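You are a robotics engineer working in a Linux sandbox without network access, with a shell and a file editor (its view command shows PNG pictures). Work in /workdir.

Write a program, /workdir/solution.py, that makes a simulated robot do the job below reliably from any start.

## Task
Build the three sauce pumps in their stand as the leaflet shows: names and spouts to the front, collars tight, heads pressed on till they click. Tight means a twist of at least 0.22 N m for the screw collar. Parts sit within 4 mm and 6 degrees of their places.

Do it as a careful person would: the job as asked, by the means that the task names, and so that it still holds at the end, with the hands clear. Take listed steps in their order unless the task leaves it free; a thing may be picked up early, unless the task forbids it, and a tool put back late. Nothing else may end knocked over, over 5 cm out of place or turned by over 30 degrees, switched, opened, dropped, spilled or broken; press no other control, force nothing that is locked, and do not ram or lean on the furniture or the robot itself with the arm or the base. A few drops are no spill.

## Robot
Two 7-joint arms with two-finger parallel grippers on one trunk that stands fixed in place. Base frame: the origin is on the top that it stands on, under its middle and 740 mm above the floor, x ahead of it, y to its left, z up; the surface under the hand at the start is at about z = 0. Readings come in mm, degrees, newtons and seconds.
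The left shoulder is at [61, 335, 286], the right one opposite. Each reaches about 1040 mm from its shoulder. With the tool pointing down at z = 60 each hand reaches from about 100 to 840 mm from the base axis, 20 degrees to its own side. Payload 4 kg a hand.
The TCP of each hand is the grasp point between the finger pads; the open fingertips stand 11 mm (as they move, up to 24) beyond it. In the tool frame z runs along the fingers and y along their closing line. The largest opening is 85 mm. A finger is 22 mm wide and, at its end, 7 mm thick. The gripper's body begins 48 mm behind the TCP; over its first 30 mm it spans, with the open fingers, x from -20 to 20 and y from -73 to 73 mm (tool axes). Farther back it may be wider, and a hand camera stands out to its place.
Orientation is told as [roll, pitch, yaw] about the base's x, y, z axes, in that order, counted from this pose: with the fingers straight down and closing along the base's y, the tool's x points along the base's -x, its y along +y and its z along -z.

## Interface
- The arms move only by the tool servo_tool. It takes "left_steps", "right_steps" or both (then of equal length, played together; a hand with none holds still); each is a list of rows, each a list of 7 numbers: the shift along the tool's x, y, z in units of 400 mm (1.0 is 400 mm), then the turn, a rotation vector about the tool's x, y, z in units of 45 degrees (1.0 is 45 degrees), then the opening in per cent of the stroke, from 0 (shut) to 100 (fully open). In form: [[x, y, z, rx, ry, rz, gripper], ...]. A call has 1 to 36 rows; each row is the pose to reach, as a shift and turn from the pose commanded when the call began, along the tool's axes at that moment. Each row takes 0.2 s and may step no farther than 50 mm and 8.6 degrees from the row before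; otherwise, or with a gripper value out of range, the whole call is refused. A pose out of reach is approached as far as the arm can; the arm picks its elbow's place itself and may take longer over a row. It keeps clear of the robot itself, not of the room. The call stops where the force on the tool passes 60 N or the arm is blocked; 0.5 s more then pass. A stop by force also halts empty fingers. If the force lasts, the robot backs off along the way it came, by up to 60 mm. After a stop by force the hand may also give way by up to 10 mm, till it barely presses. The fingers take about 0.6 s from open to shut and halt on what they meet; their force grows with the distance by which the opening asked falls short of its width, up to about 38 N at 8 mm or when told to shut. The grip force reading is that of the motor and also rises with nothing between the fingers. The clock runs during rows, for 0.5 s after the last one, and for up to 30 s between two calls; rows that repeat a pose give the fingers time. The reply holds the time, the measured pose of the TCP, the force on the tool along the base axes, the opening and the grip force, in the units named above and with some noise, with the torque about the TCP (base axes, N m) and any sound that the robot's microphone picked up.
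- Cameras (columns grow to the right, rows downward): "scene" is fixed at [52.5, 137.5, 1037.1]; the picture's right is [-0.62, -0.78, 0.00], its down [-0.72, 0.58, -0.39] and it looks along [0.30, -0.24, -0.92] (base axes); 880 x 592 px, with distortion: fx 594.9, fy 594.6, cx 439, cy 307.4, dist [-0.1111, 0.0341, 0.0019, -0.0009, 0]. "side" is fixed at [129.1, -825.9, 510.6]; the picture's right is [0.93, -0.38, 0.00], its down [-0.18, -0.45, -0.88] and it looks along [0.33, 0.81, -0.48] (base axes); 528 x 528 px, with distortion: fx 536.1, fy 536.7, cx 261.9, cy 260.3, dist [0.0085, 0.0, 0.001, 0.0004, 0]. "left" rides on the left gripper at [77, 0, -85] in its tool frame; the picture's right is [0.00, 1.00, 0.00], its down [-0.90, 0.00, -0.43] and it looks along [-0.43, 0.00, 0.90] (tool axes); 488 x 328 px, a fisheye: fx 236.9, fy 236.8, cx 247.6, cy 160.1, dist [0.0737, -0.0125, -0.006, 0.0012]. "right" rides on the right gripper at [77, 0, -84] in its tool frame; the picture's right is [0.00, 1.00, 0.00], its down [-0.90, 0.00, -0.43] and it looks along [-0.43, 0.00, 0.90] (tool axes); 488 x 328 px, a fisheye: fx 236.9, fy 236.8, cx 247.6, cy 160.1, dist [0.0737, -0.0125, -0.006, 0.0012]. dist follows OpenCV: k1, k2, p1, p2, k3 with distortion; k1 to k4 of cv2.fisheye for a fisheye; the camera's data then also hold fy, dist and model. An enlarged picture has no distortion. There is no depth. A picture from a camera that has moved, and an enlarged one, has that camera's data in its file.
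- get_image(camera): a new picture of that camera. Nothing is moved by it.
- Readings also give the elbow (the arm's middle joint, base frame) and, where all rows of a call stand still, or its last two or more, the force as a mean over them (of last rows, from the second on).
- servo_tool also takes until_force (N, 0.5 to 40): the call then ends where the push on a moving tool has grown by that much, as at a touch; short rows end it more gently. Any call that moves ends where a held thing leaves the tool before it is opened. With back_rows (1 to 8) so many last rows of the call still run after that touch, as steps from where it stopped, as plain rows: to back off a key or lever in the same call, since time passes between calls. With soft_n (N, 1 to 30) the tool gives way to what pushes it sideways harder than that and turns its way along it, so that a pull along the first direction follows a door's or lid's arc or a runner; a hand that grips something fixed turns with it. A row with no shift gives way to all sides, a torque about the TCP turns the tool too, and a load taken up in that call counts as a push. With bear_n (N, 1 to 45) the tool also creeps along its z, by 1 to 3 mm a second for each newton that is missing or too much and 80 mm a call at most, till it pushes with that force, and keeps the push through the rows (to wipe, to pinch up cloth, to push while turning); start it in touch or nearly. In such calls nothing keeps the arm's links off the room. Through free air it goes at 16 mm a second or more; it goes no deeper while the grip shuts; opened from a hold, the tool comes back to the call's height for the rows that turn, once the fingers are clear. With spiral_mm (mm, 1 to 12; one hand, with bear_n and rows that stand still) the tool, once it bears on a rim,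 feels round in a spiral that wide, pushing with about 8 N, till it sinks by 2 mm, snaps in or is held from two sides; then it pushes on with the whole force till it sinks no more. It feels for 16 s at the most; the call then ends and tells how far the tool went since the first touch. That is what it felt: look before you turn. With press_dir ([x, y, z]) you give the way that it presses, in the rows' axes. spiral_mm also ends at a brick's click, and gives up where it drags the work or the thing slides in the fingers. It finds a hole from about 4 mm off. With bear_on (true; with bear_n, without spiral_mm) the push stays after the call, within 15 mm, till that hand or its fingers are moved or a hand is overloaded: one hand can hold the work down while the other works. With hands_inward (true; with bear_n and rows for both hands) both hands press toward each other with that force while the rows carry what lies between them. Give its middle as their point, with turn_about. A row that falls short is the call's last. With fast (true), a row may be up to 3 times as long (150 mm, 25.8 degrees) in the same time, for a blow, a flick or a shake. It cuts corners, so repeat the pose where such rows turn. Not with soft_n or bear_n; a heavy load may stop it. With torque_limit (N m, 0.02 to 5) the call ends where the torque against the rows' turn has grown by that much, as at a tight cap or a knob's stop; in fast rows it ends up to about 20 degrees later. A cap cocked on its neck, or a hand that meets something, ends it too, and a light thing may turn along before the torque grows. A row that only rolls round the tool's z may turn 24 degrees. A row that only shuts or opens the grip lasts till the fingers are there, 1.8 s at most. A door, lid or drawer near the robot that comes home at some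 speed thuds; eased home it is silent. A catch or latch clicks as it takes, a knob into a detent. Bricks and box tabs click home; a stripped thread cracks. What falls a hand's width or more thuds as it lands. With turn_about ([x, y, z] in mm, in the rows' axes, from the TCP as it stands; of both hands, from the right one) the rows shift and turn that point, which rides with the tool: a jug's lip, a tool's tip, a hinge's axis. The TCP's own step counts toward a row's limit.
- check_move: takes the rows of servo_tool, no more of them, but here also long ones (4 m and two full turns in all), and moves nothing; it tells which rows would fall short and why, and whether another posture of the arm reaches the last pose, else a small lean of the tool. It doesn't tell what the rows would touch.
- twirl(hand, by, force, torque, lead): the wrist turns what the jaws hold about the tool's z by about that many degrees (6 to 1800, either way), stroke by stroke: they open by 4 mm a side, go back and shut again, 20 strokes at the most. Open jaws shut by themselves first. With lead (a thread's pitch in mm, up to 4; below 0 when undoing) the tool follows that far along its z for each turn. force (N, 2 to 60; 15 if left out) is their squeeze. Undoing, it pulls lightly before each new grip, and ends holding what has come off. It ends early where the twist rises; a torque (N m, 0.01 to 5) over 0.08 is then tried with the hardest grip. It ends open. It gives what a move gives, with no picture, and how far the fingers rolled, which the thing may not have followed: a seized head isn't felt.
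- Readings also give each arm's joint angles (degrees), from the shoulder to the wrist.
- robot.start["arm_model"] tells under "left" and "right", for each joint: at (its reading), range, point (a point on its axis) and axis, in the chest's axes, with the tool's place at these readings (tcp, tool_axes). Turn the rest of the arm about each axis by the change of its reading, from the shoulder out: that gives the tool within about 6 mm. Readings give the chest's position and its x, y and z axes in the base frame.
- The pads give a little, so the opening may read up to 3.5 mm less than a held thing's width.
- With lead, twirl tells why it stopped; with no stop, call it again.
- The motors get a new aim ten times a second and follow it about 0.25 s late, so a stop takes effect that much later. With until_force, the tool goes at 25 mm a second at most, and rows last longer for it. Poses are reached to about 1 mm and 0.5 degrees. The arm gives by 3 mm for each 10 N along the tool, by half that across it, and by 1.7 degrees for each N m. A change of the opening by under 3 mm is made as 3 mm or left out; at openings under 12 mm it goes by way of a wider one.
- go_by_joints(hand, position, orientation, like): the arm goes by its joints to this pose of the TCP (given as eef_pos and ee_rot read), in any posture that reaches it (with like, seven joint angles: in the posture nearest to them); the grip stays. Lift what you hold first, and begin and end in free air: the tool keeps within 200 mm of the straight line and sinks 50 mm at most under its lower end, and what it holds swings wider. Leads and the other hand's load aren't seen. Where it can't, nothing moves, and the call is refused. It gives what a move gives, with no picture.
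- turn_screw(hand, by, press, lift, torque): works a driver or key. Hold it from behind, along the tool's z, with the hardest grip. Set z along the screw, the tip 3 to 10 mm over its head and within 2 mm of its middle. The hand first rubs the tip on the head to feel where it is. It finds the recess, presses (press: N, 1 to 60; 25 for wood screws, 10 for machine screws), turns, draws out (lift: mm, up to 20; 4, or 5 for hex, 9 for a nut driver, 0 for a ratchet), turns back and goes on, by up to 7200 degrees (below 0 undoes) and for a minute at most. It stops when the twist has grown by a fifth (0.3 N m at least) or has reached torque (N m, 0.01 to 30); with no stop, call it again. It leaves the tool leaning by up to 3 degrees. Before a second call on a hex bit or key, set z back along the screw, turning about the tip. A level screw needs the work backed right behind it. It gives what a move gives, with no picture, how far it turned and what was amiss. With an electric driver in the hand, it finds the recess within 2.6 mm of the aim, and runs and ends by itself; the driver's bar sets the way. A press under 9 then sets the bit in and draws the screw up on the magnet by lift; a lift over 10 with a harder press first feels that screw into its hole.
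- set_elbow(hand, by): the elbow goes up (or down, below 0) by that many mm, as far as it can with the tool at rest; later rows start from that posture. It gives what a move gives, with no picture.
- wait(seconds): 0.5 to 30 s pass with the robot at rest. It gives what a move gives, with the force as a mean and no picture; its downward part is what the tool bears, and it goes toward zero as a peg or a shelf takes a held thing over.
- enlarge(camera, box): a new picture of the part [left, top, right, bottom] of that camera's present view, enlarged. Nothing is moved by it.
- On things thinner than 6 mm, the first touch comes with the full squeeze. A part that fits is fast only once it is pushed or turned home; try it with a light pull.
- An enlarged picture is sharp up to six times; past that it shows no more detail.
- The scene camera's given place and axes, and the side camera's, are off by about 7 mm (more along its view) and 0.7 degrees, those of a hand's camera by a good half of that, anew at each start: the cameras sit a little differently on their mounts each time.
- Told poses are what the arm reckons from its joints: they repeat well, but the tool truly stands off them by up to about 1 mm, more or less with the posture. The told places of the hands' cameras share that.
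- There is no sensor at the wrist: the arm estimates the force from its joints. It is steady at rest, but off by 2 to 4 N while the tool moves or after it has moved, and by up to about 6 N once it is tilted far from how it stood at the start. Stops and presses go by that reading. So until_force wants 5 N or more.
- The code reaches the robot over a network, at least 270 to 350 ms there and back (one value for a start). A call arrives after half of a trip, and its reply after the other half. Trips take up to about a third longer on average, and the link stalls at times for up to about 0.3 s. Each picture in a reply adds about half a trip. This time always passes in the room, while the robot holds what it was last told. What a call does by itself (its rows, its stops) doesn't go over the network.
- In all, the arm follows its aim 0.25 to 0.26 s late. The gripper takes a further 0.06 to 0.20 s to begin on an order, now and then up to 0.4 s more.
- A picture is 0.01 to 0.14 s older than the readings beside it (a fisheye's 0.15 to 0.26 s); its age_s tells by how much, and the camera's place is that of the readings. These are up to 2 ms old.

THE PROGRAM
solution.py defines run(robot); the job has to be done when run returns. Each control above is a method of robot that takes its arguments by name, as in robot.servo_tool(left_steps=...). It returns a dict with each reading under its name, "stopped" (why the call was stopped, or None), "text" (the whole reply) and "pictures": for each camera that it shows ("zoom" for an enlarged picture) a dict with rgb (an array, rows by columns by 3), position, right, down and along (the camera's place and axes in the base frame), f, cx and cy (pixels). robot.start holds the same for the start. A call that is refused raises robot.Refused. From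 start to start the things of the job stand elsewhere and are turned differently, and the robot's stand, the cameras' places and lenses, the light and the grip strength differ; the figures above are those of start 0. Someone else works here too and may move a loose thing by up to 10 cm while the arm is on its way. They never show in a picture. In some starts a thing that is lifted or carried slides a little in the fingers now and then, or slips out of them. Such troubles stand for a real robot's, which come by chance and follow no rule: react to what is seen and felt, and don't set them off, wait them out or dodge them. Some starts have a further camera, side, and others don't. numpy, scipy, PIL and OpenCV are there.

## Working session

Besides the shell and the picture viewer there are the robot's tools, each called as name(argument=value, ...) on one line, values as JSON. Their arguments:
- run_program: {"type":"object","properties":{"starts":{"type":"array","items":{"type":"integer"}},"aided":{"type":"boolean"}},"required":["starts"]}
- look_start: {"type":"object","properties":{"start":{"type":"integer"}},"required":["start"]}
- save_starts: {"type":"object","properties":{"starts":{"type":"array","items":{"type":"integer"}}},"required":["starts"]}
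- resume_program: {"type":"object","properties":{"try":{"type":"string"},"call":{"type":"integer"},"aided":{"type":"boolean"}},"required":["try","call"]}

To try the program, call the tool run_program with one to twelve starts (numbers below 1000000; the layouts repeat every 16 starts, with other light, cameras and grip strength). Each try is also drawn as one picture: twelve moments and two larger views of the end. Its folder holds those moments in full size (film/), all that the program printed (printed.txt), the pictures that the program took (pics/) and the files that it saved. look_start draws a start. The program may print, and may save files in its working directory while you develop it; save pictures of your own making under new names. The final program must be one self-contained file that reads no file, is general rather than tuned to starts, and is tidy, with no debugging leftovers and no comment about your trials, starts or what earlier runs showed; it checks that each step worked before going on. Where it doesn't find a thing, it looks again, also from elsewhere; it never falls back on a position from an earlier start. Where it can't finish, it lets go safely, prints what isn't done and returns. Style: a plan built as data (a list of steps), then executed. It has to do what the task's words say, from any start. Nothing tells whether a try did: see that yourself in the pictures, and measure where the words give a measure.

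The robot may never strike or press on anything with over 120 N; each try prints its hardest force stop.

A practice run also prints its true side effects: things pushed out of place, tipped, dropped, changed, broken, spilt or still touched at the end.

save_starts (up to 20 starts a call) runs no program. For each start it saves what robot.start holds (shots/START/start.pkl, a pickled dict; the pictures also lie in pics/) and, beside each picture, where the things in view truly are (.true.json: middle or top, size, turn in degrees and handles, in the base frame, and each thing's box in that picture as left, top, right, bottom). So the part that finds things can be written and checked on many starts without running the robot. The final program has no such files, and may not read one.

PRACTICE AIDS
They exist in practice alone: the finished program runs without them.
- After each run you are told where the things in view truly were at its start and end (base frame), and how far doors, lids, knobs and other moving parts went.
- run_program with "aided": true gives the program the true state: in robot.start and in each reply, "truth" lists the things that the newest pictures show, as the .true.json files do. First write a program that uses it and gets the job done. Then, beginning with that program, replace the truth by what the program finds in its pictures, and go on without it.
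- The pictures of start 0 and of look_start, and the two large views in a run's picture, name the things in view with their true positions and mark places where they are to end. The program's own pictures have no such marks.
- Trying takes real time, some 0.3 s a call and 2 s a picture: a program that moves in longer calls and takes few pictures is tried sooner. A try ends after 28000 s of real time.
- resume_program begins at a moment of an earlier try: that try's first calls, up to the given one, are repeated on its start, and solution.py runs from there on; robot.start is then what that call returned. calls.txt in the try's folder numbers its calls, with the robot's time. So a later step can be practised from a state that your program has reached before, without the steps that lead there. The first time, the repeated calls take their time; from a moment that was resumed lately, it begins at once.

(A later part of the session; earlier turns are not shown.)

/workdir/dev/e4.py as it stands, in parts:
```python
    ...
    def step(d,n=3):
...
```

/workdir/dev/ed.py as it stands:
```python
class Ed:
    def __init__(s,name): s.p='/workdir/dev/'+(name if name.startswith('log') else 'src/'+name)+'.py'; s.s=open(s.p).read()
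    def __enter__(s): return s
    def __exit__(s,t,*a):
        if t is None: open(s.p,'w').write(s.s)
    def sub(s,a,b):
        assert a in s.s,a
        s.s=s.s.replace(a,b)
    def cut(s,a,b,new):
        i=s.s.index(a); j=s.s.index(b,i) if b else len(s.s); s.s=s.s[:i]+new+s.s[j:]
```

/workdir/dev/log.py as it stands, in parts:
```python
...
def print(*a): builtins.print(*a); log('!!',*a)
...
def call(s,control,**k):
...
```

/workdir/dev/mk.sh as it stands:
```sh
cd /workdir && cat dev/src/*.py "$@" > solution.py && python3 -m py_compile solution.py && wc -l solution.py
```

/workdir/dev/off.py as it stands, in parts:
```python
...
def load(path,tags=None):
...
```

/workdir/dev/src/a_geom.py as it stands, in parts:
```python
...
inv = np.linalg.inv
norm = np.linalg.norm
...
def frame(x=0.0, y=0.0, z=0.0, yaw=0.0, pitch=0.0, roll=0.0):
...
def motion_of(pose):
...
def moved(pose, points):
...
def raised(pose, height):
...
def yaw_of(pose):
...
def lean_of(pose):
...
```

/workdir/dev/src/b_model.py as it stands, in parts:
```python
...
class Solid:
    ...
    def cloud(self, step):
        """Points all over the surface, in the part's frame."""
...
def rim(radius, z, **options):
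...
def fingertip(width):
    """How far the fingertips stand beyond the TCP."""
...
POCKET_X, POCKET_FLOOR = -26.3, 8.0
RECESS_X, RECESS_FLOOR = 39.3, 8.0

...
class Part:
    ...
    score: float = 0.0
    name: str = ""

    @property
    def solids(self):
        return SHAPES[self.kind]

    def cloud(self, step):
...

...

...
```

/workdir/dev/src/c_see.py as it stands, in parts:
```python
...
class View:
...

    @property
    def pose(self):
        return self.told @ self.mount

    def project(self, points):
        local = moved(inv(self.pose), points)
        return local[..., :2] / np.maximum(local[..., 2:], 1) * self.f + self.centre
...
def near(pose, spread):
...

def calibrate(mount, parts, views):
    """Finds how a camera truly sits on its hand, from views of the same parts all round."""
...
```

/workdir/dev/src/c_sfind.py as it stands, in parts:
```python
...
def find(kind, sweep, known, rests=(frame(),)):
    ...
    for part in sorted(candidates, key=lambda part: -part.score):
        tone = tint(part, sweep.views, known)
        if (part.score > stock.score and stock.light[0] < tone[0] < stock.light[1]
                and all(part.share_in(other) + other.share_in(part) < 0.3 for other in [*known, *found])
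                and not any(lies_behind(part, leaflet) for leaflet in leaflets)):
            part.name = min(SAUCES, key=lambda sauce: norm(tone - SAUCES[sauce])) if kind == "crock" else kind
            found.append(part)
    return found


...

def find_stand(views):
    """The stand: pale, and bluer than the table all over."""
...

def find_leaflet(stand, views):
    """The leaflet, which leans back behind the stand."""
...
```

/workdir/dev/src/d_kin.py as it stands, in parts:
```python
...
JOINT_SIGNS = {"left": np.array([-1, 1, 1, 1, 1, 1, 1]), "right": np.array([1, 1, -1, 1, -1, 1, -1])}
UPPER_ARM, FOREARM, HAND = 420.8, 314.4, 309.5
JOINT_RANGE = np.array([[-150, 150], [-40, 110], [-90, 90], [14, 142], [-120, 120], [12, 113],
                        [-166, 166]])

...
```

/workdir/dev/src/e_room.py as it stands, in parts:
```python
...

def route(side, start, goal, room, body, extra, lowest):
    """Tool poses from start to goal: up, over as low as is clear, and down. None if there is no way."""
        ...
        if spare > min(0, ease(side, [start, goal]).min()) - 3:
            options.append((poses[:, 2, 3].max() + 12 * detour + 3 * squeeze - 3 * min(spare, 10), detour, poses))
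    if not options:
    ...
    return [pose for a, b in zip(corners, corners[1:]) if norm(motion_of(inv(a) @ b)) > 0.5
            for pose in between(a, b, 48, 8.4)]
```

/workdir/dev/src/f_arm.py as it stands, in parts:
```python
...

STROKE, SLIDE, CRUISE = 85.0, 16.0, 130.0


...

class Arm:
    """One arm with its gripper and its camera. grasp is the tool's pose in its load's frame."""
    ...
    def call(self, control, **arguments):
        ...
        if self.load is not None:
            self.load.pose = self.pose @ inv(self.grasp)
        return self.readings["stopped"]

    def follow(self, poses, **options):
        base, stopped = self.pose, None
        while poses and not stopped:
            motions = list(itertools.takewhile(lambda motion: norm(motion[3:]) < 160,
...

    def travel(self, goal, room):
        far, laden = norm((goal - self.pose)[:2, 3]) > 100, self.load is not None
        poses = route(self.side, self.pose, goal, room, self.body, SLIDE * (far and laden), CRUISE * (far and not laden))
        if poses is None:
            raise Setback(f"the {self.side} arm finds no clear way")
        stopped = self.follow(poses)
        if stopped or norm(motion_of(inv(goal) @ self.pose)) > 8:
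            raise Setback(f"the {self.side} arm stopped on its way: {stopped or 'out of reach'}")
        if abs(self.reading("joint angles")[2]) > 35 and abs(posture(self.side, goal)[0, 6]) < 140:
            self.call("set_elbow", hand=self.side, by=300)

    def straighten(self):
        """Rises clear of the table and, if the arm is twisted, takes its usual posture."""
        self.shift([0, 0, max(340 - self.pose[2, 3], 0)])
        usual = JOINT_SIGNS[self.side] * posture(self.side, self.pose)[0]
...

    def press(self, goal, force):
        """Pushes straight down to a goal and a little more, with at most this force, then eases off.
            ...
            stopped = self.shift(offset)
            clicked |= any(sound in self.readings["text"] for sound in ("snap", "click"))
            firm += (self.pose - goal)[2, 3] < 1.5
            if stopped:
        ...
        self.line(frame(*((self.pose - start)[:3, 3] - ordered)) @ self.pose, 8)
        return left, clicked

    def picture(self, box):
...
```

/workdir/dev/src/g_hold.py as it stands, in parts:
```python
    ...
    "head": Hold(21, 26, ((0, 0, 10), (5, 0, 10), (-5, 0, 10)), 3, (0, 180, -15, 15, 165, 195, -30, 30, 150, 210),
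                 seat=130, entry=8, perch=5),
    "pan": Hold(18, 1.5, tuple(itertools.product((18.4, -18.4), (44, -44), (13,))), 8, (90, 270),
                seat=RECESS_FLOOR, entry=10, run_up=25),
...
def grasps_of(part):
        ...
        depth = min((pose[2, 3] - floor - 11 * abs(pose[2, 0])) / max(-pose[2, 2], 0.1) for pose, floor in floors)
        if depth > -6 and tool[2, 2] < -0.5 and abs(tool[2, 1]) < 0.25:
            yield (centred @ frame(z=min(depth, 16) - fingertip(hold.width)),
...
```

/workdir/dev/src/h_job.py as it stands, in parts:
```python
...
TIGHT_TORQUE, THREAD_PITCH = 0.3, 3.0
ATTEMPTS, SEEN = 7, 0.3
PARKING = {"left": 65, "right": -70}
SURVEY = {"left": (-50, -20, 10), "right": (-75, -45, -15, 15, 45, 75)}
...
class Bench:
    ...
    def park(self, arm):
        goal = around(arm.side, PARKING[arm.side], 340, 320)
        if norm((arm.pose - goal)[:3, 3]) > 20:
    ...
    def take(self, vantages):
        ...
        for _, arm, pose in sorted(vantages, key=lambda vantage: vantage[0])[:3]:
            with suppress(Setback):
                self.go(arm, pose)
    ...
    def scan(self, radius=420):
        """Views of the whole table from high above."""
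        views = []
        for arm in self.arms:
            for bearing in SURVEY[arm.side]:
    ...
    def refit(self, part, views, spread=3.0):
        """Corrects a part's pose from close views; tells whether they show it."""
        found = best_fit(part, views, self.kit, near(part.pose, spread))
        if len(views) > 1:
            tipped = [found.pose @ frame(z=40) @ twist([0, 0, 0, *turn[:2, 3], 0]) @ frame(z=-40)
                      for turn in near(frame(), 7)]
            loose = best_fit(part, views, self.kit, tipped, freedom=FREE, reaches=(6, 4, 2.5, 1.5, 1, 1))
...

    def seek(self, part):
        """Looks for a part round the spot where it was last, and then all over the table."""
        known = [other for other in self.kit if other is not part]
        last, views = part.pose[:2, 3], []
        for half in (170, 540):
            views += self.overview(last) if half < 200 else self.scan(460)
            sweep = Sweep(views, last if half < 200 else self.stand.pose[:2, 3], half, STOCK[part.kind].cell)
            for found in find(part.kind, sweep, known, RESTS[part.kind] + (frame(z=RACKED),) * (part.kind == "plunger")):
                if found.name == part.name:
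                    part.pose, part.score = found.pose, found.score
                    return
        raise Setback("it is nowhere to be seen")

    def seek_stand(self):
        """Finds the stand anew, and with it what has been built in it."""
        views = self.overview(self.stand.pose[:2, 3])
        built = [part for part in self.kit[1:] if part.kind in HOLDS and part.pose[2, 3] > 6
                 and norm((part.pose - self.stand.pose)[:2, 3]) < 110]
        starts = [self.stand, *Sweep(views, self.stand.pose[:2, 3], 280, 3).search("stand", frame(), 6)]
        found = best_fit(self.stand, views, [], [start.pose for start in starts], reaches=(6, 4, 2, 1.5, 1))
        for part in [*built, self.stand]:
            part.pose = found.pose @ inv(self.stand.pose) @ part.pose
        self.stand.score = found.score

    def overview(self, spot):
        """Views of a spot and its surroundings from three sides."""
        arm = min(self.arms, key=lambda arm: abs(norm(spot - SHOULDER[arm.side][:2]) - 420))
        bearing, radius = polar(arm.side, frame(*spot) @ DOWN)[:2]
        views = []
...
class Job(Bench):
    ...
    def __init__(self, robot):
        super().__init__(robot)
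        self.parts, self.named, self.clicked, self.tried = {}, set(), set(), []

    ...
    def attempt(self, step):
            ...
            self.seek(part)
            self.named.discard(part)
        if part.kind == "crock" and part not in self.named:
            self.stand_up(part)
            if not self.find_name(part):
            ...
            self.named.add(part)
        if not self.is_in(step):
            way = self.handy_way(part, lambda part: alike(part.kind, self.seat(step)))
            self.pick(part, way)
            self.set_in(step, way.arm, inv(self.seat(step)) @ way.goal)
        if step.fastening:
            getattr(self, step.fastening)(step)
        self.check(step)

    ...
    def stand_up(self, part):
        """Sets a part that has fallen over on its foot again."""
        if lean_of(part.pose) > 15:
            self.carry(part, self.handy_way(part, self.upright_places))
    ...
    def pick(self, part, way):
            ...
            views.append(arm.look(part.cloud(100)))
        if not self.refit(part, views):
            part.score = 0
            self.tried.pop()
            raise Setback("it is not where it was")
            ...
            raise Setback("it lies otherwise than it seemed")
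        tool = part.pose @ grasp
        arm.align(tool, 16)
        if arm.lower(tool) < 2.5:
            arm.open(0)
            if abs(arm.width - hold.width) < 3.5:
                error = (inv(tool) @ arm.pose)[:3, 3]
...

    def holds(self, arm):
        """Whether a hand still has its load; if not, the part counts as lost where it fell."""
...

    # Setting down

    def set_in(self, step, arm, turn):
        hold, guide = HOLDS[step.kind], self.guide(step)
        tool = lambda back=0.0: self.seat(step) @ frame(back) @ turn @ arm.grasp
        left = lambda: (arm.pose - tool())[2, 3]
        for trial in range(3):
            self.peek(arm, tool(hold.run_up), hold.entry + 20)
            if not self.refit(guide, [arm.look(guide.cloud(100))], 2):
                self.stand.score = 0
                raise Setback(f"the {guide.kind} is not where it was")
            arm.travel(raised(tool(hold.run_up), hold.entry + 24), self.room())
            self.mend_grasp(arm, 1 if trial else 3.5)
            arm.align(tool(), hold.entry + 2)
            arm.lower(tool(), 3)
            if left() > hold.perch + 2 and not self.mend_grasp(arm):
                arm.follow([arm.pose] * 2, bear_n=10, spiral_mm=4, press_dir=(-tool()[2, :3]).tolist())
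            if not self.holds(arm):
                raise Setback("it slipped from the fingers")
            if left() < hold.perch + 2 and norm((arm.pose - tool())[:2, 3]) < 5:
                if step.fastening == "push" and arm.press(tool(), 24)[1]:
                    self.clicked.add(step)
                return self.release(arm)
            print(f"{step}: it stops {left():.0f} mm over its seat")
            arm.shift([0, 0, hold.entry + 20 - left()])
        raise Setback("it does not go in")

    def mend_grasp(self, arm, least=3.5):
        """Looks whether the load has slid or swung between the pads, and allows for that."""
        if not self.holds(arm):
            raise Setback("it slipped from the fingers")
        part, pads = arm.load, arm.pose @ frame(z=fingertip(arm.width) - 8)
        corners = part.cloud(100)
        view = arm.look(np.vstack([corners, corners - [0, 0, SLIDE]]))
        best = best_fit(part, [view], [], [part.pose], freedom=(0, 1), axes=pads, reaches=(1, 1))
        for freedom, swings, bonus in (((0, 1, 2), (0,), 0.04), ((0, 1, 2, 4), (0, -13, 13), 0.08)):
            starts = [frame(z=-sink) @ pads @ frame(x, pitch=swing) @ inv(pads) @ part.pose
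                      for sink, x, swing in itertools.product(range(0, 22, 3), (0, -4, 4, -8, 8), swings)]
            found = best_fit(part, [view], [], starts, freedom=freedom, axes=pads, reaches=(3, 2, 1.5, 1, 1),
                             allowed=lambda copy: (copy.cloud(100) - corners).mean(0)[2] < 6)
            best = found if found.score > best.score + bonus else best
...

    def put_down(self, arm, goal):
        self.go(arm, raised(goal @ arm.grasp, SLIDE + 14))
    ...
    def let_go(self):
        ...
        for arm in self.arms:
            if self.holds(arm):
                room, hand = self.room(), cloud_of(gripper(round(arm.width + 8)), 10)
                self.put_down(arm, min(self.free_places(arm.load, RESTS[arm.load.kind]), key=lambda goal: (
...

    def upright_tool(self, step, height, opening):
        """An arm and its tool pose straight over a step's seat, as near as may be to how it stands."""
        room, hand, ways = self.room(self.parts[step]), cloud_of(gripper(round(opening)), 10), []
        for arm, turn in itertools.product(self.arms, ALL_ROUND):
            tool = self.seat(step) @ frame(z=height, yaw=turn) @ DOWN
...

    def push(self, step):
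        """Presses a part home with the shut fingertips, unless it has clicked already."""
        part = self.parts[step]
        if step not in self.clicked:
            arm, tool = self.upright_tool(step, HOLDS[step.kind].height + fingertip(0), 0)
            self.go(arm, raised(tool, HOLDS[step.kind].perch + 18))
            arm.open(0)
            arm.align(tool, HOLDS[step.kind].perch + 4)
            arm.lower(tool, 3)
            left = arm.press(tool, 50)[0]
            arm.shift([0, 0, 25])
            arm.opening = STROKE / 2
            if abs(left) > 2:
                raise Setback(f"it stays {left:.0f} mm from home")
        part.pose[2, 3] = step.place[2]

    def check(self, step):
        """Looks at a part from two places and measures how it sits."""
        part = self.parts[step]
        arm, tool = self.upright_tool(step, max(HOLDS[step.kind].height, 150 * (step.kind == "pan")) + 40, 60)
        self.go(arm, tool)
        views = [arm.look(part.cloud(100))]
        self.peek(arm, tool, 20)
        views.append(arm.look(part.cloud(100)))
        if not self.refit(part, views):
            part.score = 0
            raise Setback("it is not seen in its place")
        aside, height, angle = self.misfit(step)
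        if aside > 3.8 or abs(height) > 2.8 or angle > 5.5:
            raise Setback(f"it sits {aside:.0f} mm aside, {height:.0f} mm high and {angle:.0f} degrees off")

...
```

```bash
cd /workdir && cat > /tmp/e.py <<'E'
import sys; sys.path.insert(0,'dev')
from ed import Ed
with Ed('b_model') as e:
    e.sub("RECESS_X, RECESS_FLOOR = 39.3, 8.0","RECESS_X, RECESS_FLOOR = 39.3, 6.0")
    e.sub('''    name: str = ""

    @property''','''    name: str = ""
    tone: tuple = (0.0, -0.25, 0.35)

    @property''')
with Ed('c_see') as e:
    e.sub('''def calibrate(''','''def all_near(pose, spread, step=1.2):
    return [frame(x, y) @ pose for x, y in itertools.product(np.arange(-spread, spread + 0.1, step), repeat=2)]


def calibrate(''')
with Ed('c_sfind') as e:
    e.sub('''        tone = tint(part, sweep.views, known)
        if (part.score > stock.score and stock.light[0] < tone[0] < stock.light[1]
                and all(part.share_in(other) + other.share_in(part) < 0.3 for other in [*known, *found])
                and not any(lies_behind(part, leaflet) for leaflet in leaflets)):
            part.name = min(SAUCES, key=lambda sauce: norm(tone - SAUCES[sauce])) if kind == "crock" else kind
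            found.append(part)
    return found
''','''        part.tone = tint(part, sweep.views, known)
        if (is_likely(part, [*known, *found]) and not any(lies_behind(part, leaflet) for leaflet in leaflets)):
            part.name = min(SAUCES, key=lambda sauce: norm(part.tone - SAUCES[sauce])) if kind == "crock" else kind
            found.append(part)
    return found


def is_likely(part, known):
    """Whether a fitted part is clear enough, as light as its kind, and in a place of its own."""
    stock = STOCK[part.kind]
    return (part.score > stock.score and stock.light[0] < part.tone[0] < stock.light[1]
            and all(part.share_in(other) + other.share_in(part) < 0.3 for other in known))


def find_fallen(part, views, known):
    """A copy of a part that has come to rest anyhow, near where it was: found by its tone, then by its edges."""
    cell, corner = 4.0, np.r_[part.pose[:2, 3] - 180, 2]
    votes, counts = np.zeros((2, 91, 91, 20))
    for view, level in itertools.product(views, range(votes.shape[2])):
        spots = corner + cell * np.insert(np.indices(votes.shape[:2]).reshape(2, -1).T, 2, level, axis=1)
        seen = view.shows(spots, known)
        if seen.sum() > 300:
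            tones = view.tones(view.project(spots))[:, 0]
            unlike = norm((tones - np.median(tones[seen], axis=0) - part.tone) * [0.6, 1, 1], axis=1)
            votes[..., level] += (seen * np.exp(-(unlike / 0.3) ** 2)).reshape(votes.shape[:2])
            counts[..., level] += seen.reshape(votes.shape[:2])
    likeness = (votes / (counts + 1)) ** 2
    blobs = ndimage.gaussian_filter(likeness, 2, mode="constant")
    peaks = sorted(np.argwhere(blobs == ndimage.maximum_filter(blobs, 9)), key=lambda peak: -blobs[tuple(peak)])
    surface, random, found = cloud_of(part.solids, 6), np.random.default_rng(0), []
    for peak in peaks[:4]:
        poses = np.tile(np.eye(4), (3000, 1, 1))
        poses[:, :3, :3] = Rotation.random(len(poses), random).as_matrix()
        poses[:, :3, 3] = corner + cell * peak + random.normal(0, 6, (len(poses), 3)) - poses[:, :3, :3] @ surface.mean(0)
        clouds = np.array([moved(pose, surface) for pose in poses])
        merit = ndimage.map_coordinates(likeness, ((clouds - corner) / cell).T, order=1).mean(0)
        merit *= clouds[..., 2].min(1) > -4
        found.append(best_fit(part, views, known, poses[np.argsort(-merit)[:30]], freedom=FREE,
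                              reaches=(9, 7, 5, 4, 3, 2, 1.5)))
    return max((copy for copy in found if is_likely(replace(copy, tone=tint(copy, views, known)), known)),
               key=lambda copy: copy.score, default=None)
''')
    e.cut('def find_stand(views):','def find_leaflet(','''def find_stand(views, centre=(400, -200), half=700):
    """The stand: pale, and bluer than the table all over. Its pockets alone would fit either way round."""
    stands = [Part("stand", found.pose @ flip, name="stand")
              for found in Sweep(views, centre, half, 4).search("stand", frame(), 4)
              for flip in (frame(), frame(2 * POCKET_X, yaw=180))]
    for stand in stands:
        fit([stand], views, reaches=(8, 5, 3, 2))
    return max(stands, key=lambda stand: stand.score + 0.5 * tint(stand, views)[2])


''')
with Ed('a_geom') as e: print(e.s[:900])
with Ed('e_room') as e:
    e.sub('''            options.append((poses[:, 2, 3].max() + 12 * detour + 3 * squeeze - 3 * min(spare, 10), detour, poses))''',
'''            steep = max(UPPER_ARM_LEAN - posture(side, poses)[:, 1].min(), 0)
            options.append((poses[:, 2, 3].max() + 12 * detour + 3 * squeeze + 5 * steep - 3 * min(spare, 10),
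                            detour, poses))''')
    e.sub("def route(side, start, goal, room, body, extra, lowest):","def route(side, start, goal, room, body, extra, lowest, step):")
    e.sub("for pose in between(a, b, 48, 8.4)]","for pose in between(a, b, step, 8.4)]")
with Ed('d_kin') as e:
    e.sub("UPPER_ARM, FOREARM, HAND = 420.8, 314.4, 309.5\n","UPPER_ARM, FOREARM, HAND = 420.8, 314.4, 309.5\nUPPER_ARM_LEAN = 12.0  # an upper arm that stands steeper than this tends to twist in long moves\n")
with Ed('f_arm') as e:
    e.sub('''class Arm:''','''class Blocked(Setback):
    """An arm did not get to a pose."""


class Arm:''')
    e.sub('''            self.load.pose = self.pose @ inv(self.grasp)
        return self.readings["stopped"]
''','''            self.load.pose = self.pose @ inv(self.grasp)
            if self.width < max(HOLDS[self.load.kind].width - 4, 1):
                self.load.score, self.load = 0, None
                raise Setback("it slipped from the fingers")
        return self.readings["stopped"]
''')
    e.cut("    def travel(","    def straighten(",'''    def travel(self, goal, room):
        far, laden = norm((goal - self.pose)[:2, 3]) > 100, self.load is not None
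        poses = route(self.side, self.pose, goal, room, self.body, SLIDE * (far and laden), CRUISE * (far and not laden),
                      CARRYING_STEP if laden else TRAVEL_STEP)
        if poses is None:
            raise Blocked(f"the {self.side} arm finds no clear way")
        stopped = self.follow(poses)
        if stopped or norm(motion_of(inv(goal) @ self.pose)) > 8:
            self.straighten()
            raise Blocked(f"the {self.side} arm stopped on its way: {stopped or 'out of reach'}")
        if abs(self.reading("joint angles")[2]) > 35 and abs(posture(self.side, goal)[0, 6]) < 140:
            self.call("set_elbow", hand=self.side, by=300)

''')
    e.sub("STROKE, SLIDE, CRUISE = 85.0, 16.0, 130.0","STROKE, SLIDE, CRUISE = 85.0, 16.0, 130.0\nTRAVEL_STEP, CARRYING_STEP = 48.0, 26.0")
with Ed('g_hold') as e:
    e.sub("seat=130, entry=8, perch=5)","seat=130, entry=8, perch=7.3)")
    e.sub('"pan": Hold(18, 1.5,','"pan": Hold(18, 3,')
    e.sub("abs(tool[2, 1]) < 0.25","abs(tool[2, 1]) < 0.5")
with Ed('h_job') as e:
    e.sub('PARKING = {"left": 65, "right": -70}','PARKING = {"left": 42, "right": -45}')
    e.sub("PARKING[arm.side], 340, 320)","PARKING[arm.side], 420, 320)")
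    e.sub("with suppress(Setback):","with suppress(Blocked):")
    e.sub('''        found = best_fit(part, views, self.kit, near(part.pose, spread))
''','''        found = best_fit(part, views, self.kit, near(part.pose, spread))
        if part.kind in ROUND:
            found = best_fit(part, views, self.kit, [found.pose, *all_near(part.pose, 3.6)], reaches=(1.5, 1, 1))
''')
    e.cut("    def seek(self, part):","    def overview(",'''    def seek(self, part):
        """Looks for a part round the spot where it was last, and then all over the table."""
        known = [other for other in self.kit if other is not part]
        rests = RESTS[part.kind] + (frame(z=RACKED),) * (part.kind == "plunger")
        lying = lambda centre, half: next((found for found in find(
            part.kind, Sweep(views, centre, half, STOCK[part.kind].cell), known, rests) if found.name == part.name), None)
        views = self.overview(part.pose[:2, 3])
        found = max(filter(None, (lying(part.pose[:2, 3], 170), find_fallen(part, views, known))),
                    key=lambda found: found.score, default=None)
        if found is None:
            views += self.scan(460)
            found = lying(self.stand.pose[:2, 3], 540)
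        if found is None:
            raise Setback("it is nowhere to be seen")
        part.pose, part.score = found.pose, found.score

    def seek_stand(self):
        """Finds the stand anew, and with it what has been built in it."""
        views = self.overview(self.stand.pose[:2, 3])
        built = [part for part in self.kit[1:] if part.kind in HOLDS and part.pose[2, 3] > 4
                 and norm((part.pose - self.stand.pose)[:2, 3]) < 110]
        starts = [self.stand.pose, find_stand(views, self.stand.pose[:2, 3], 280).pose]
        found = best_fit(self.stand, views, [], starts, reaches=(6, 4, 2, 1.5, 1))
        for part in [*built, self.stand]:
            part.pose = found.pose @ inv(self.stand.pose) @ part.pose
        self.stand.score = found.score

''')
    e.sub('''        views = []
        for turn in (50, 130, -90):''','''        arm.opening, views = STROKE, []
        for turn in (50, 130, -90):''')
    e.sub("if lean_of(part.pose) > 15:","if lean_of(part.pose) > 8:")
    e.sub('''        tool = part.pose @ grasp
        arm.align(tool, 16)''','''        tool, part.tone = part.pose @ grasp, tint(part, views, self.kit)
        arm.align(tool, 16)''')
    e.sub("if abs(arm.width - hold.width) < 3.5:","if max(hold.width - 3.5, 1) < arm.width < hold.width + 3.5:")
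    e.cut("    def holds(self, arm):","    def put_down(",'''    # Setting down

    def set_in(self, step, arm, turn):
        hold, guide = HOLDS[step.kind], self.guide(step)
        tool = lambda back=0.0: self.seat(step) @ frame(back) @ turn @ arm.grasp
        left = lambda: (arm.pose - tool())[2, 3]
        for trial in range(3):
            self.peek(arm, tool(hold.run_up), hold.entry + 20)
            if not self.refit(guide, [arm.look(guide.cloud(100))], 2):
                self.stand.score = 0
                raise Setback(f"the {guide.kind} is not where it was")
            arm.travel(raised(tool(hold.run_up), hold.entry + 24), self.room())
            self.mend_grasp(arm, 1 if trial else 2.5)
            arm.align(tool(), hold.entry + 2)
            if arm.lower(tool(), 3) > hold.perch + 3.5 and not self.mend_grasp(arm):
                arm.feel_round()
            if left() < hold.perch + 3.5 and norm((arm.pose - tool())[:2, 3]) < 5:
                if step.fastening == "push":
                    self.start_push(step, arm, tool())
                return self.release(arm)
            print(f"{step}: it stops {left():.0f} mm over its seat")
            arm.shift([0, 0, hold.entry + 20 - left()])
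        raise Setback("it does not go in")

    def start_push(self, step, arm, tool):
        """Presses a held part in as hard as the grip allows; if it gives no way, it may stand on the rim."""
        left, clicked = arm.press(tool, 24)
        if not clicked and left > HOLDS[step.kind].perch:
            arm.feel_round()
            clicked = arm.press(tool, 24)[1]
        if clicked:
            self.clicked.add(step)

    def mend_grasp(self, arm, least=2.5):
        """Looks whether the load has sunk, slid or swung between the pads, and allows for that."""
        part, closing = arm.load, arm.pose[:3, 1]
        pads = frame(*moved(arm.pose, np.array([0, 0, fingertip(arm.width) - 8])),
                     yaw=np.degrees(np.arctan2(-closing[0], closing[1])))
        corners = part.cloud(100)
        view = arm.look(np.vstack([corners, corners - [0, 0, SLIDE]]))
        best = replace(part, score=-1)
        for freedom, slides, swings, doubt in (((1, 2), (0,), (0,), 0), ((0, 1, 2), (0, -4, 4, -8, 8), (0,), 0.12),
                                               ((0, 1, 2, 4), (0, -6, 6), (0, -13, 13), 0.2)):
            starts = [pads @ frame(slide, 0, -sink, pitch=swing) @ inv(pads) @ part.pose
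                      for sink, slide, swing in itertools.product(range(0, 28, 3), slides, swings)]
            found = best_fit(part, [view], [], starts, freedom=freedom, axes=pads, reaches=(3, 2, 1.5, 1, 1),
                             allowed=lambda copy: (copy.cloud(100) - corners).mean(0)[2] < 6)
            best = max(best, replace(found, score=found.score - doubt), key=lambda copy: copy.score)
        slid = norm(best.cloud(100) - corners, axis=1).max() > least
        if slid:
            part.pose, arm.grasp = best.pose, inv(best.pose) @ arm.pose
        return slid

''')
    e.sub("            if self.holds(arm):\n","            if arm.load is not None:\n")
    e.sub('''            if abs(left) > 2:
                raise Setback(f"it stays {left:.0f} mm from home")''','''            if left > 2:
                raise Setback(f"it stays {left:.0f} mm from home")''')
    e.sub('''        if not self.refit(part, views):
            part.score = 0
            raise Setback("it is not seen in its place")''','''        if not self.refit(part, views) or (step.kind == "pan" and tint(part, views)[0] > STOCK["pan"].light[1]):
            part.score = 0
            raise Setback("it is not seen in its place")''')
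with Ed('f_arm') as e:
    e.sub('''    def press(self, goal, force):''','''    def feel_round(self):
        """Bears down lightly and feels round for the hole under the load."""
        self.follow([self.pose] * 2, bear_n=10, spiral_mm=4, press_dir=(-self.pose[2, :3]).tolist())

    def press(self, goal, force):''')
    e.sub('''            clicked |= any(sound in self.readings["text"] for sound in ("snap", "click"))
''','''            clicked |= self.heard_click
''')
    e.sub('''        return left, clicked
''','''        return left, clicked or self.heard_click
''')
    e.sub('''    @property
    def body(self):''','''    @property
    def heard_click(self):
        return any(sound in self.readings["text"] for sound in ("snap", "click"))

    @property
    def body(self):''')
E
python /tmp/e.py
```

```text
"""Builds the three sauce pumps in their stand, as the leaflet shows.

The hand cameras survey the table and fit edge models of the parts to what they see. The
job is a list of steps, one for each part; a step looks again at its part and its place,
picks an arm and a grasp, sets the part in and checks the result by touch and by sight.
Lengths are in mm, angles in degrees, and poses are 4 x 4 matrices in the base frame.
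"""
import itertools
from contextlib import suppress
from dataclasses import dataclass, replace
from functools import lru_cache

import cv2
import numpy as np
from scipy import fft
from scipy.spatial.transform import Rotation

inv = np.linalg.inv
norm = np.linalg.norm


# ------------------------------------------------------------------------------ geometry

def frame(x=0.0, y=0.0, z=0.0, yaw=0.0, pitch=0.0, roll=0.0):
    (cy, cp, cr), (sy, sp, sr) = (f(np.radians([yaw, 
```

```bash
cd /workdir && cat runs/01[345]_*/log.txt | grep ' refit .* True' | sed 's/.*refit \([a-z_]*\) \([0-9]\) True \([a-z]*\) .* sc \([0-9.]*\).*/\4 \1 \2 \3/' | sort -n | head -14 | tr '\n' ';'; cat > /tmp/e.py <<'E'
import sys; sys.path.insert(0,'dev')
from ed import Ed
with Ed('a_geom') as e:
    e.sub("from scipy import fft","from scipy import fft, ndimage")
with Ed('f_arm') as e:
    e.sub("if self.width < max(HOLDS[self.load.kind].width - 4, 1):",'if self.width < 1.2 or "left the tool" in (self.readings["stopped"] or ""):')
with Ed('h_job') as e:
    e.sub("ATTEMPTS, SEEN = 7, 0.3","ATTEMPTS, SEEN = 8, 0.4")
    e.sub("(((1, 2), (0,), (0,), 0), ((0, 1, 2), (0, -4, 4, -8, 8), (0,), 0.12),\n                                               ((0, 1, 2, 4), (0, -6, 6), (0, -13, 13), 0.2)):",
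          "(((1, 2, 5), (0,), (0,), 0), ((0, 1, 2, 5), (0, -4, 4, -8, 8), (0,), 0.12),\n                                               ((0, 1, 2, 4), (0, -6, 6), (0, -13, 13), 0.2)):")
    e.sub("itertools.product(range(0, 28, 3), slides, swings)]","itertools.product(range(0, deepest, 3), slides, swings)]")
    e.sub("        best = replace(part, score=-1)\n","        best, deepest = replace(part, score=-1), int(corners[:, 2].max() - pads[2, 3]) + 10\n")
    e.sub("self.parts, self.named, self.clicked, self.tried","self.parts, self.named, self.fast, self.tried")
    e.sub('''            self.named.discard(part)
''','''            self.named.discard(part)
            self.fast.discard(step)
''')
    e.sub('''        if not self.is_in(step):
''','''        if step not in self.fast and not self.is_in(step):
''')
    e.sub('''        if step.fastening:
            getattr(self, step.fastening)(step)
''','''        if step.fastening and step not in self.fast:
            getattr(self, step.fastening)(step)
            self.fast.add(step)
        if part.kind == "head":
            self.aim_spout(step)
''')
    e.sub("self.clicked.add(step)","self.fast.add(step)")
    e.cut("    def push(self, step):","    def check(self, step):",'''    def push(self, step):
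        """Presses a part home with the shut fingertips."""
        hold = HOLDS[step.kind]
        arm, tool = self.upright_tool(step, hold.height + fingertip(0), 0)
        self.go(arm, raised(tool, hold.perch + 18))
        arm.open(0)
        arm.align(tool, hold.perch + 4)
        arm.lower(tool, 3)
        left = arm.press(tool, 50)[0]
        arm.shift([0, 0, 25])
        arm.opening = STROKE / 2
        self.parts[step].pose[2, 3] = step.place[2] + max(left, 0)
        if left > 2:
            raise Setback(f"it stays {left:.0f} mm from home")

    def aim_spout(self, step):
        """Turns a head on its pump till its spout points to the front."""
        hold, head = HOLDS["head"], self.parts[step]
        askew = yaw_of(inv(self.seat(step)) @ head.pose)
        if abs(askew) > 3.5:
            arm, tool = self.upright_tool(step, hold.lowest + fingertip(hold.width), hold.width + 12, (askew, askew + 180))
            arm.opening = hold.width + 12
            self.go(arm, raised(tool, 30))
            arm.align(tool, 0)
            arm.open(0)
            arm.line(tool @ frame(yaw=askew))
            self.release(arm)
            head.pose = head.pose @ frame(yaw=-askew)

''')
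    e.sub("def upright_tool(self, step, height, opening):","def upright_tool(self, step, height, opening, turns=ALL_ROUND):")
    e.sub("itertools.product(self.arms, ALL_ROUND):","itertools.product(self.arms, turns):")
    e.sub('''        if aside > 3.8 or abs(height) > 2.8 or angle > 5.5:
''','''        if height > 2.8:
            self.fast.discard(step)
        if aside > 3.8 or abs(height) > 2.8 or angle > 5.5:
''')
E
python /tmp/e.py; grep -n "clicked" dev/src/h_job.py
```

```text
0.34 set_in 1 plunger;0.40 set_in 1 plunger;0.45 pick 1 plunger;0.45 set_in 1 plunger;0.50 set_in 1 plunger;0.50 set_in 1 stand;0.53 pick 2 collar;0.54 find_name 1 steak;0.56 find_name 1 steak;0.57 find_name 1 steak;0.57 find_name 1 steak;0.58 find_name 1 steak;0.59 check 2 head;0.59 check 2 steak;437:        left, clicked = arm.press(tool, 24)
438:        if not clicked and left > HOLDS[step.kind].perch:
440:            clicked = arm.press(tool, 24)[1]
441:        if clicked:
```

```bash
cd /workdir && sh dev/mk.sh dev/log.py && python -c "import solution" && wc -l solution.py dev/src/*.py && cat dev/src/a_geom.py dev/src/b_model.py
```

```text
1685 solution.py
  1685 solution.py
    67 dev/src/a_geom.py
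   187 dev/src/b_model.py
   179 dev/src/c_see.py
    79 dev/src/c_seek.py
   115 dev/src/c_sfind.py
    62 dev/src/d_kin.py
   103 dev/src/e_room.py
   163 dev/src/f_arm.py
    77 dev/src/g_hold.py
   577 dev/src/h_job.py
  3294 total
"""Builds the three sauce pumps in their stand, as the leaflet shows.

The hand cameras survey the table and fit edge models of the parts to what they see. The
job is a list of steps, one for each part; a step looks again at its part and its place,
picks an arm and a grasp, sets the part in and checks the result by touch and by sight.
Lengths are in mm, angles in degrees, and poses are 4 x 4 matrices in the base frame.
"""
import itertools
from contextlib import suppress
from dataclasses import dataclass, replace
from functools import lru_cache

import cv2
import numpy as np
from scipy import fft, ndimage
from scipy.spatial.transform import Rotation

inv = np.linalg.inv
norm = np.linalg.norm


# ------------------------------------------------------------------------------ geometry

def frame(x=0.0, y=0.0, z=0.0, yaw=0.0, pitch=0.0, roll=0.0):
    (cy, cp, cr), (sy, sp, sr) = (f(np.radians([yaw, pitch, roll])) for f in (np.cos, np.sin))
    return np.array([[cy * cp, cy * sp * sr - sy * cr, cy * sp * cr + sy * sr, x],
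                     [sy * cp, sy * sp * sr + cy * cr, sy * sp * cr - cy * sr, y],
                     [-sp, cp * sr, cp * cr, z],
                     [0.0, 0.0, 0.0, 1.0]])


def twist(motion):
    """The pose made of a shift and a rotation vector."""
    pose = frame(*motion[:3])
    pose[:3, :3] = cv2.Rodrigues(np.radians(np.array(motion[3:], float)))[0]
    return pose


def motion_of(pose):
    return np.r_[pose[:3, 3], Rotation.from_matrix(pose[:3, :3]).as_rotvec(degrees=True)]


def moved(pose, points):
    return points @ pose[:3, :3].T + pose[:3, 3]


def raised(pose, height):
    return frame(z=height) @ pose


def yaw_of(pose):
    return np.degrees(np.arctan2(pose[1, 0], pose[0, 0]))


def lean_of(pose):
    return np.degrees(np.arccos(np.clip(pose[2, 2], -1, 1)))


def wrap(angle):
    return (angle + 180) % 360 - 180


def unit(vectors):
    return vectors / np.maximum(norm(vectors, axis=-1, keepdims=True), 1e-9)


DOWN = frame(pitch=180)


# ---------------------------------------------------------------------------- part models

@dataclass(frozen=True)
class Solid:
    """An upright box with rounded corners, or a cylinder; a hollow one is only a rim at z1."""
    half_x: float
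    half_y: float
    z0: float
    z1: float
    corner: float = 0.0
    fillet: float = 0.0
    place: tuple = ()
    hollow: bool = False
    drawn: bool = True

    @lru_cache(None)
    def pose(self):
        return frame(*self.place)

    @lru_cache(None)
    def outline(self, step):
        """Points round the cross-section and their outward normals."""
        core = np.array([self.half_x - self.corner, self.half_y - self.corner, 0])
        points, normals = [], []
        for quarter in range(4):
            axes = frame(yaw=90 * quarter)[:3, :3]
            out, along = np.abs(axes.T @ core)[:2]
            count, arc = round(2 * along / step), round(1.57 * self.corner / min(step, 1.5))
            for s in (np.arange(count) + 0.5) / max(count, 1):
                points.append(axes @ [out + self.corner, along * (2 * s - 1), 0])
                normals.append(axes[:, 0])
            for s in (np.arange(arc) + 0.5) / max(arc, 1) * np.pi / 2:
                normals.append(axes @ [np.cos(s), np.sin(s), 0])
                points.append(axes @ [out, along, 0] + self.corner * normals[-1])
        return np.array(points), np.array(normals)

    def edges(self, eye, step):
        """Points and tangents of the edges that face an eye, both in the part's frame."""
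        eye = moved(inv(self.pose()), eye)
        outline, normals = self.outline(step)
        up = np.sign(self.z1 - self.z0)
        points, tangents = [], []
        for z, sign in ((self.z1, up),) if self.hollow else ((self.z1, up), (self.z0, -up)):
            core = outline - self.fillet * normals + [0, 0, z - sign * self.fillet]
            side, cap = ((eye - core) * normals).sum(1), (eye[2] - core[:, 2]) * sign
            seen = cap > 0 if self.hollow else (side * cap < 0) | ((cap > 0) & (self.fillet < 1.3))
            side, cap = np.where(side * cap < 0, np.abs([side, cap]), 1.0)
            bulge = unit(cap[:, None] * normals + side[:, None] * [0, 0, sign])
            points.append((core + self.fillet * bulge)[seen])
            tangents.append(np.cross([0, 0, 1], normals[seen]))
        heights = np.arange(self.z0 + self.fillet + 1, self.z1 - self.fillet - 1, step)
        for signs in () if self.hollow else itertools.product((1, -1), (1, -1), (0,)):
            core = np.multiply(signs, [self.half_x - self.corner, self.half_y - self.corner, 0])
            across = unit(np.cross([0, 0, 1], eye - core))
            if across[0] * across[1] * signs[0] * signs[1] > 0:
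                points.append(core + self.corner * np.abs(across) * signs + np.outer(heights, [0, 0, 1]))
                tangents.append(np.tile([0.0, 0, 1], (len(heights), 1)))
        return moved(self.pose(), np.vstack(points)), np.vstack(tangents) @ self.pose()[:3, :3].T

    def hides(self, points, eye):
        """Which points, in the part's frame, have this solid between them and the eye."""
        local = inv(self.pose())
        start = moved(local, points) - [0, 0, (self.z0 + self.z1) / 2]
        ray = (eye - points) @ local[:3, :3].T + 1e-9
        shrink = 0.3 + 0.4 * self.fillet
        half = np.array([self.half_x, self.half_y, (self.z1 - self.z0) / 2]) - shrink
        radius = np.hypot(self.half_x - self.corner, self.half_y - self.corner) + self.corner - shrink
        one, two = (-half - start) / ray, (half - start) / ray
        length = (ray[:, :2] ** 2).sum(1)
        middle = -(start[:, :2] * ray[:, :2]).sum(1) / length
        chord = np.sqrt(np.maximum(middle ** 2 - ((start[:, :2] ** 2).sum(1) - radius ** 2) / length, 0))
        enter = np.maximum(np.minimum(one, two).max(1), middle - chord)
        leave = np.minimum(np.maximum(one, two).min(1), middle + chord)
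        return np.maximum(enter, 0) < np.minimum(leave, 1)

    @lru_cache(None)
    def cloud(self, step):
        """Points all over the surface, in the part's frame."""
        spread = lambda low, high: np.linspace(low, high, int((high - low) / step) + 2)
        xs, ys = spread(-self.half_x, self.half_x), spread(-self.half_y, self.half_y)
        grid = np.stack(np.meshgrid(xs, ys, spread(self.z0, self.z1), indexing="ij"), -1)
        shell = np.ones(grid.shape[:3], bool)
        shell[1:-1, 1:-1, 1:-1] = False
        points = grid[shell]
        core = np.array([self.half_x, self.half_y]) - self.corner
        inner = np.clip(points[:, :2], -core, core)
        outer = points[:, :2] - inner
        points[:, :2] = inner + unit(outer) * np.minimum(norm(outer, axis=1), self.corner)[:, None]
        return moved(self.pose(), points)


def rod(radius, z0, z1, **options):
    return Solid(radius, radius, z0, z1, radius, **options)


def rim(radius, z, **options):
    return rod(radius, z - 1, z, hollow=True, **options)


def sheet(low, high, half_width, **options):
    """A rectangle on the leaflet, measured up its slope."""
    x, _, z = moved(frame(z=4, pitch=60.5), np.array([-(low + high) / 2, 0, 0]))
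    return Solid((high - low) / 2, half_width, -2, 0, place=(x, 0, z, 0, 60.5), **options)


def gripper(width):
    """The hand, in the tool frame, with its fingers this far apart."""
    tip = fingertip(width)
    solids = [Solid(36, 44, -150, -72, 25), Solid(14, 14, -100, -70, place=(77, 0)),
              Solid(25, 16, -125, -92, place=(55, 0)), rod(48, -320, -150),
              Solid(25, 30, -190, -145, place=(65, 0)), Solid(20, 40, -80, -48)]
    for sign in (1, -1):
        span = lambda half_x, y0, y1, z0, z1: Solid(half_x, (y1 - y0) / 2, z0, z1,
                                                    place=(0, sign * (y0 + y1) / 2))
        knuckle = 64 + width / 9
        solids += [span(11, width / 2, width / 2 + 7, tip - 8, tip),
                   span(11, width / 2, width / 2 + 14, tip - 38, tip - 8),
                   span(20, width / 2 + 2, width / 2 + 14, tip - 58, tip - 38),
                   span(14, width / 2 + 14, width / 2 + 31, tip - 58, tip - 42),
                   span(20, 10, max(40, width / 2 + 14), -85, tip - 58),
                   span(14, 10, (width / 2 + 31 + knuckle) / 2, tip - 70, tip - 58),
                   span(14, 10, knuckle, -85, tip - 70)]
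    return tuple(solids)


def fingertip(width):
    """How far the fingertips stand beyond the TCP."""
    return np.sqrt(57.5 ** 2 - (width / 2 - 5.5) ** 2) - 33


PITCH = 88.0
POCKET_X, POCKET_FLOOR = -26.3, 8.0
RECESS_X, RECESS_FLOOR = 39.3, 6.0

SHAPES = {
    "stand": (Solid(39.5, 135, 0, 26, place=(-26.5, 0)), Solid(26.5, 135, 0, 13, place=(39.5, 0)),
              Solid(20.5, 126.5, RECESS_FLOOR, 13, place=(RECESS_X, 0), hollow=True),
              *(Solid(29.3, 29.3, POCKET_FLOOR, 26, place=(POCKET_X, y), hollow=True)
                for y in (-PITCH, 0, PITCH))),
    "crock": (Solid(28, 28, 0, 62, 4, 4), rod(18.75, 60, 78, fillet=0.5), rim(16, 78)),
    "barrel": (rod(4, 0, 33), rod(11, 38, 59), rod(14.75, 63, 68, drawn=False), rod(18.2, 68, 70.2),
               rod(10.1, 70.2, 88.7), rim(9.2, 90), rim(7.5, 90), rim(6.45, 88.7)),
    "collar": (rod(23.6, 0, 15.5), rim(22.1, 17), rim(11.25, 17), rod(20.3, 14, 0, hollow=True)),
    "plunger": (rod(6, 0, 42.1), rod(4, 42.1, 49), rim(3, 50)),
    "head": (rod(13, 0, 17), rim(11.5, 19.2), rod(3.75, 13, 52.9, place=(0, 0, 14.05, 0, 90.6)),
             rod(3.75, 0, 9.7, place=(52.9, 0, 12.5, 0, 140))),
    "pan": (Solid(19, 125, 0, 18, 3), Solid(17.8, 123.8, 2, 18, 2, hollow=True)),
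    "plunger rack": (Solid(16, 95, 0, 18),),
    "barrel rack": (Solid(23, 95, 0, 74), *(rim(16, 74, place=(0, y)) for y in (-66, 0, 66))),
    "leaflet": (sheet(0, 300, 210), sheet(8, 270, 201.5, hollow=True), sheet(94, 182, 201.5, hollow=True),
                sheet(94, 270, 100.7, hollow=True)),
}
SHAPES["full rack"] = SHAPES["plunger rack"] + tuple(
    rod(radius, z0, z1, place=(0, y)) for y in (-66, 0, 66) for radius, z0, z1 in ((6, 18, 47), (4, 47, 55)))
SYMMETRY = {"stand": 360, "crock": 90, "barrel": 0, "collar": 0, "plunger": 0, "head": 360, "pan": 180,
            "plunger rack": 180, "full rack": 180, "barrel rack": 180}
ROUND = [kind for kind, period in SYMMETRY.items() if not period]


@dataclass(eq=False)
class Part:
    """A thing on the table. Its frame has z up its axis and x toward its front."""
    kind: str
    pose: np.ndarray
    score: float = 0.0
    name: str = ""
    tone: tuple = (0.0, -0.25, 0.35)

    @property
    def solids(self):
        return SHAPES[self.kind]

    def cloud(self, step):
        return moved(self.pose, cloud_of(self.solids, step))

    def share_in(self, other):
        """The share of this part's surface that lies within another part."""
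        points = moved(inv(other.pose), self.cloud(6))
        return np.any([solid.hides(points, points + 0.01) for solid in other.solids if not solid.hollow],
                      axis=0).mean()


@lru_cache(64)
def cloud_of(solids, step):
    return np.vstack([solid.cloud(step) for solid in solids if not solid.hollow])
```

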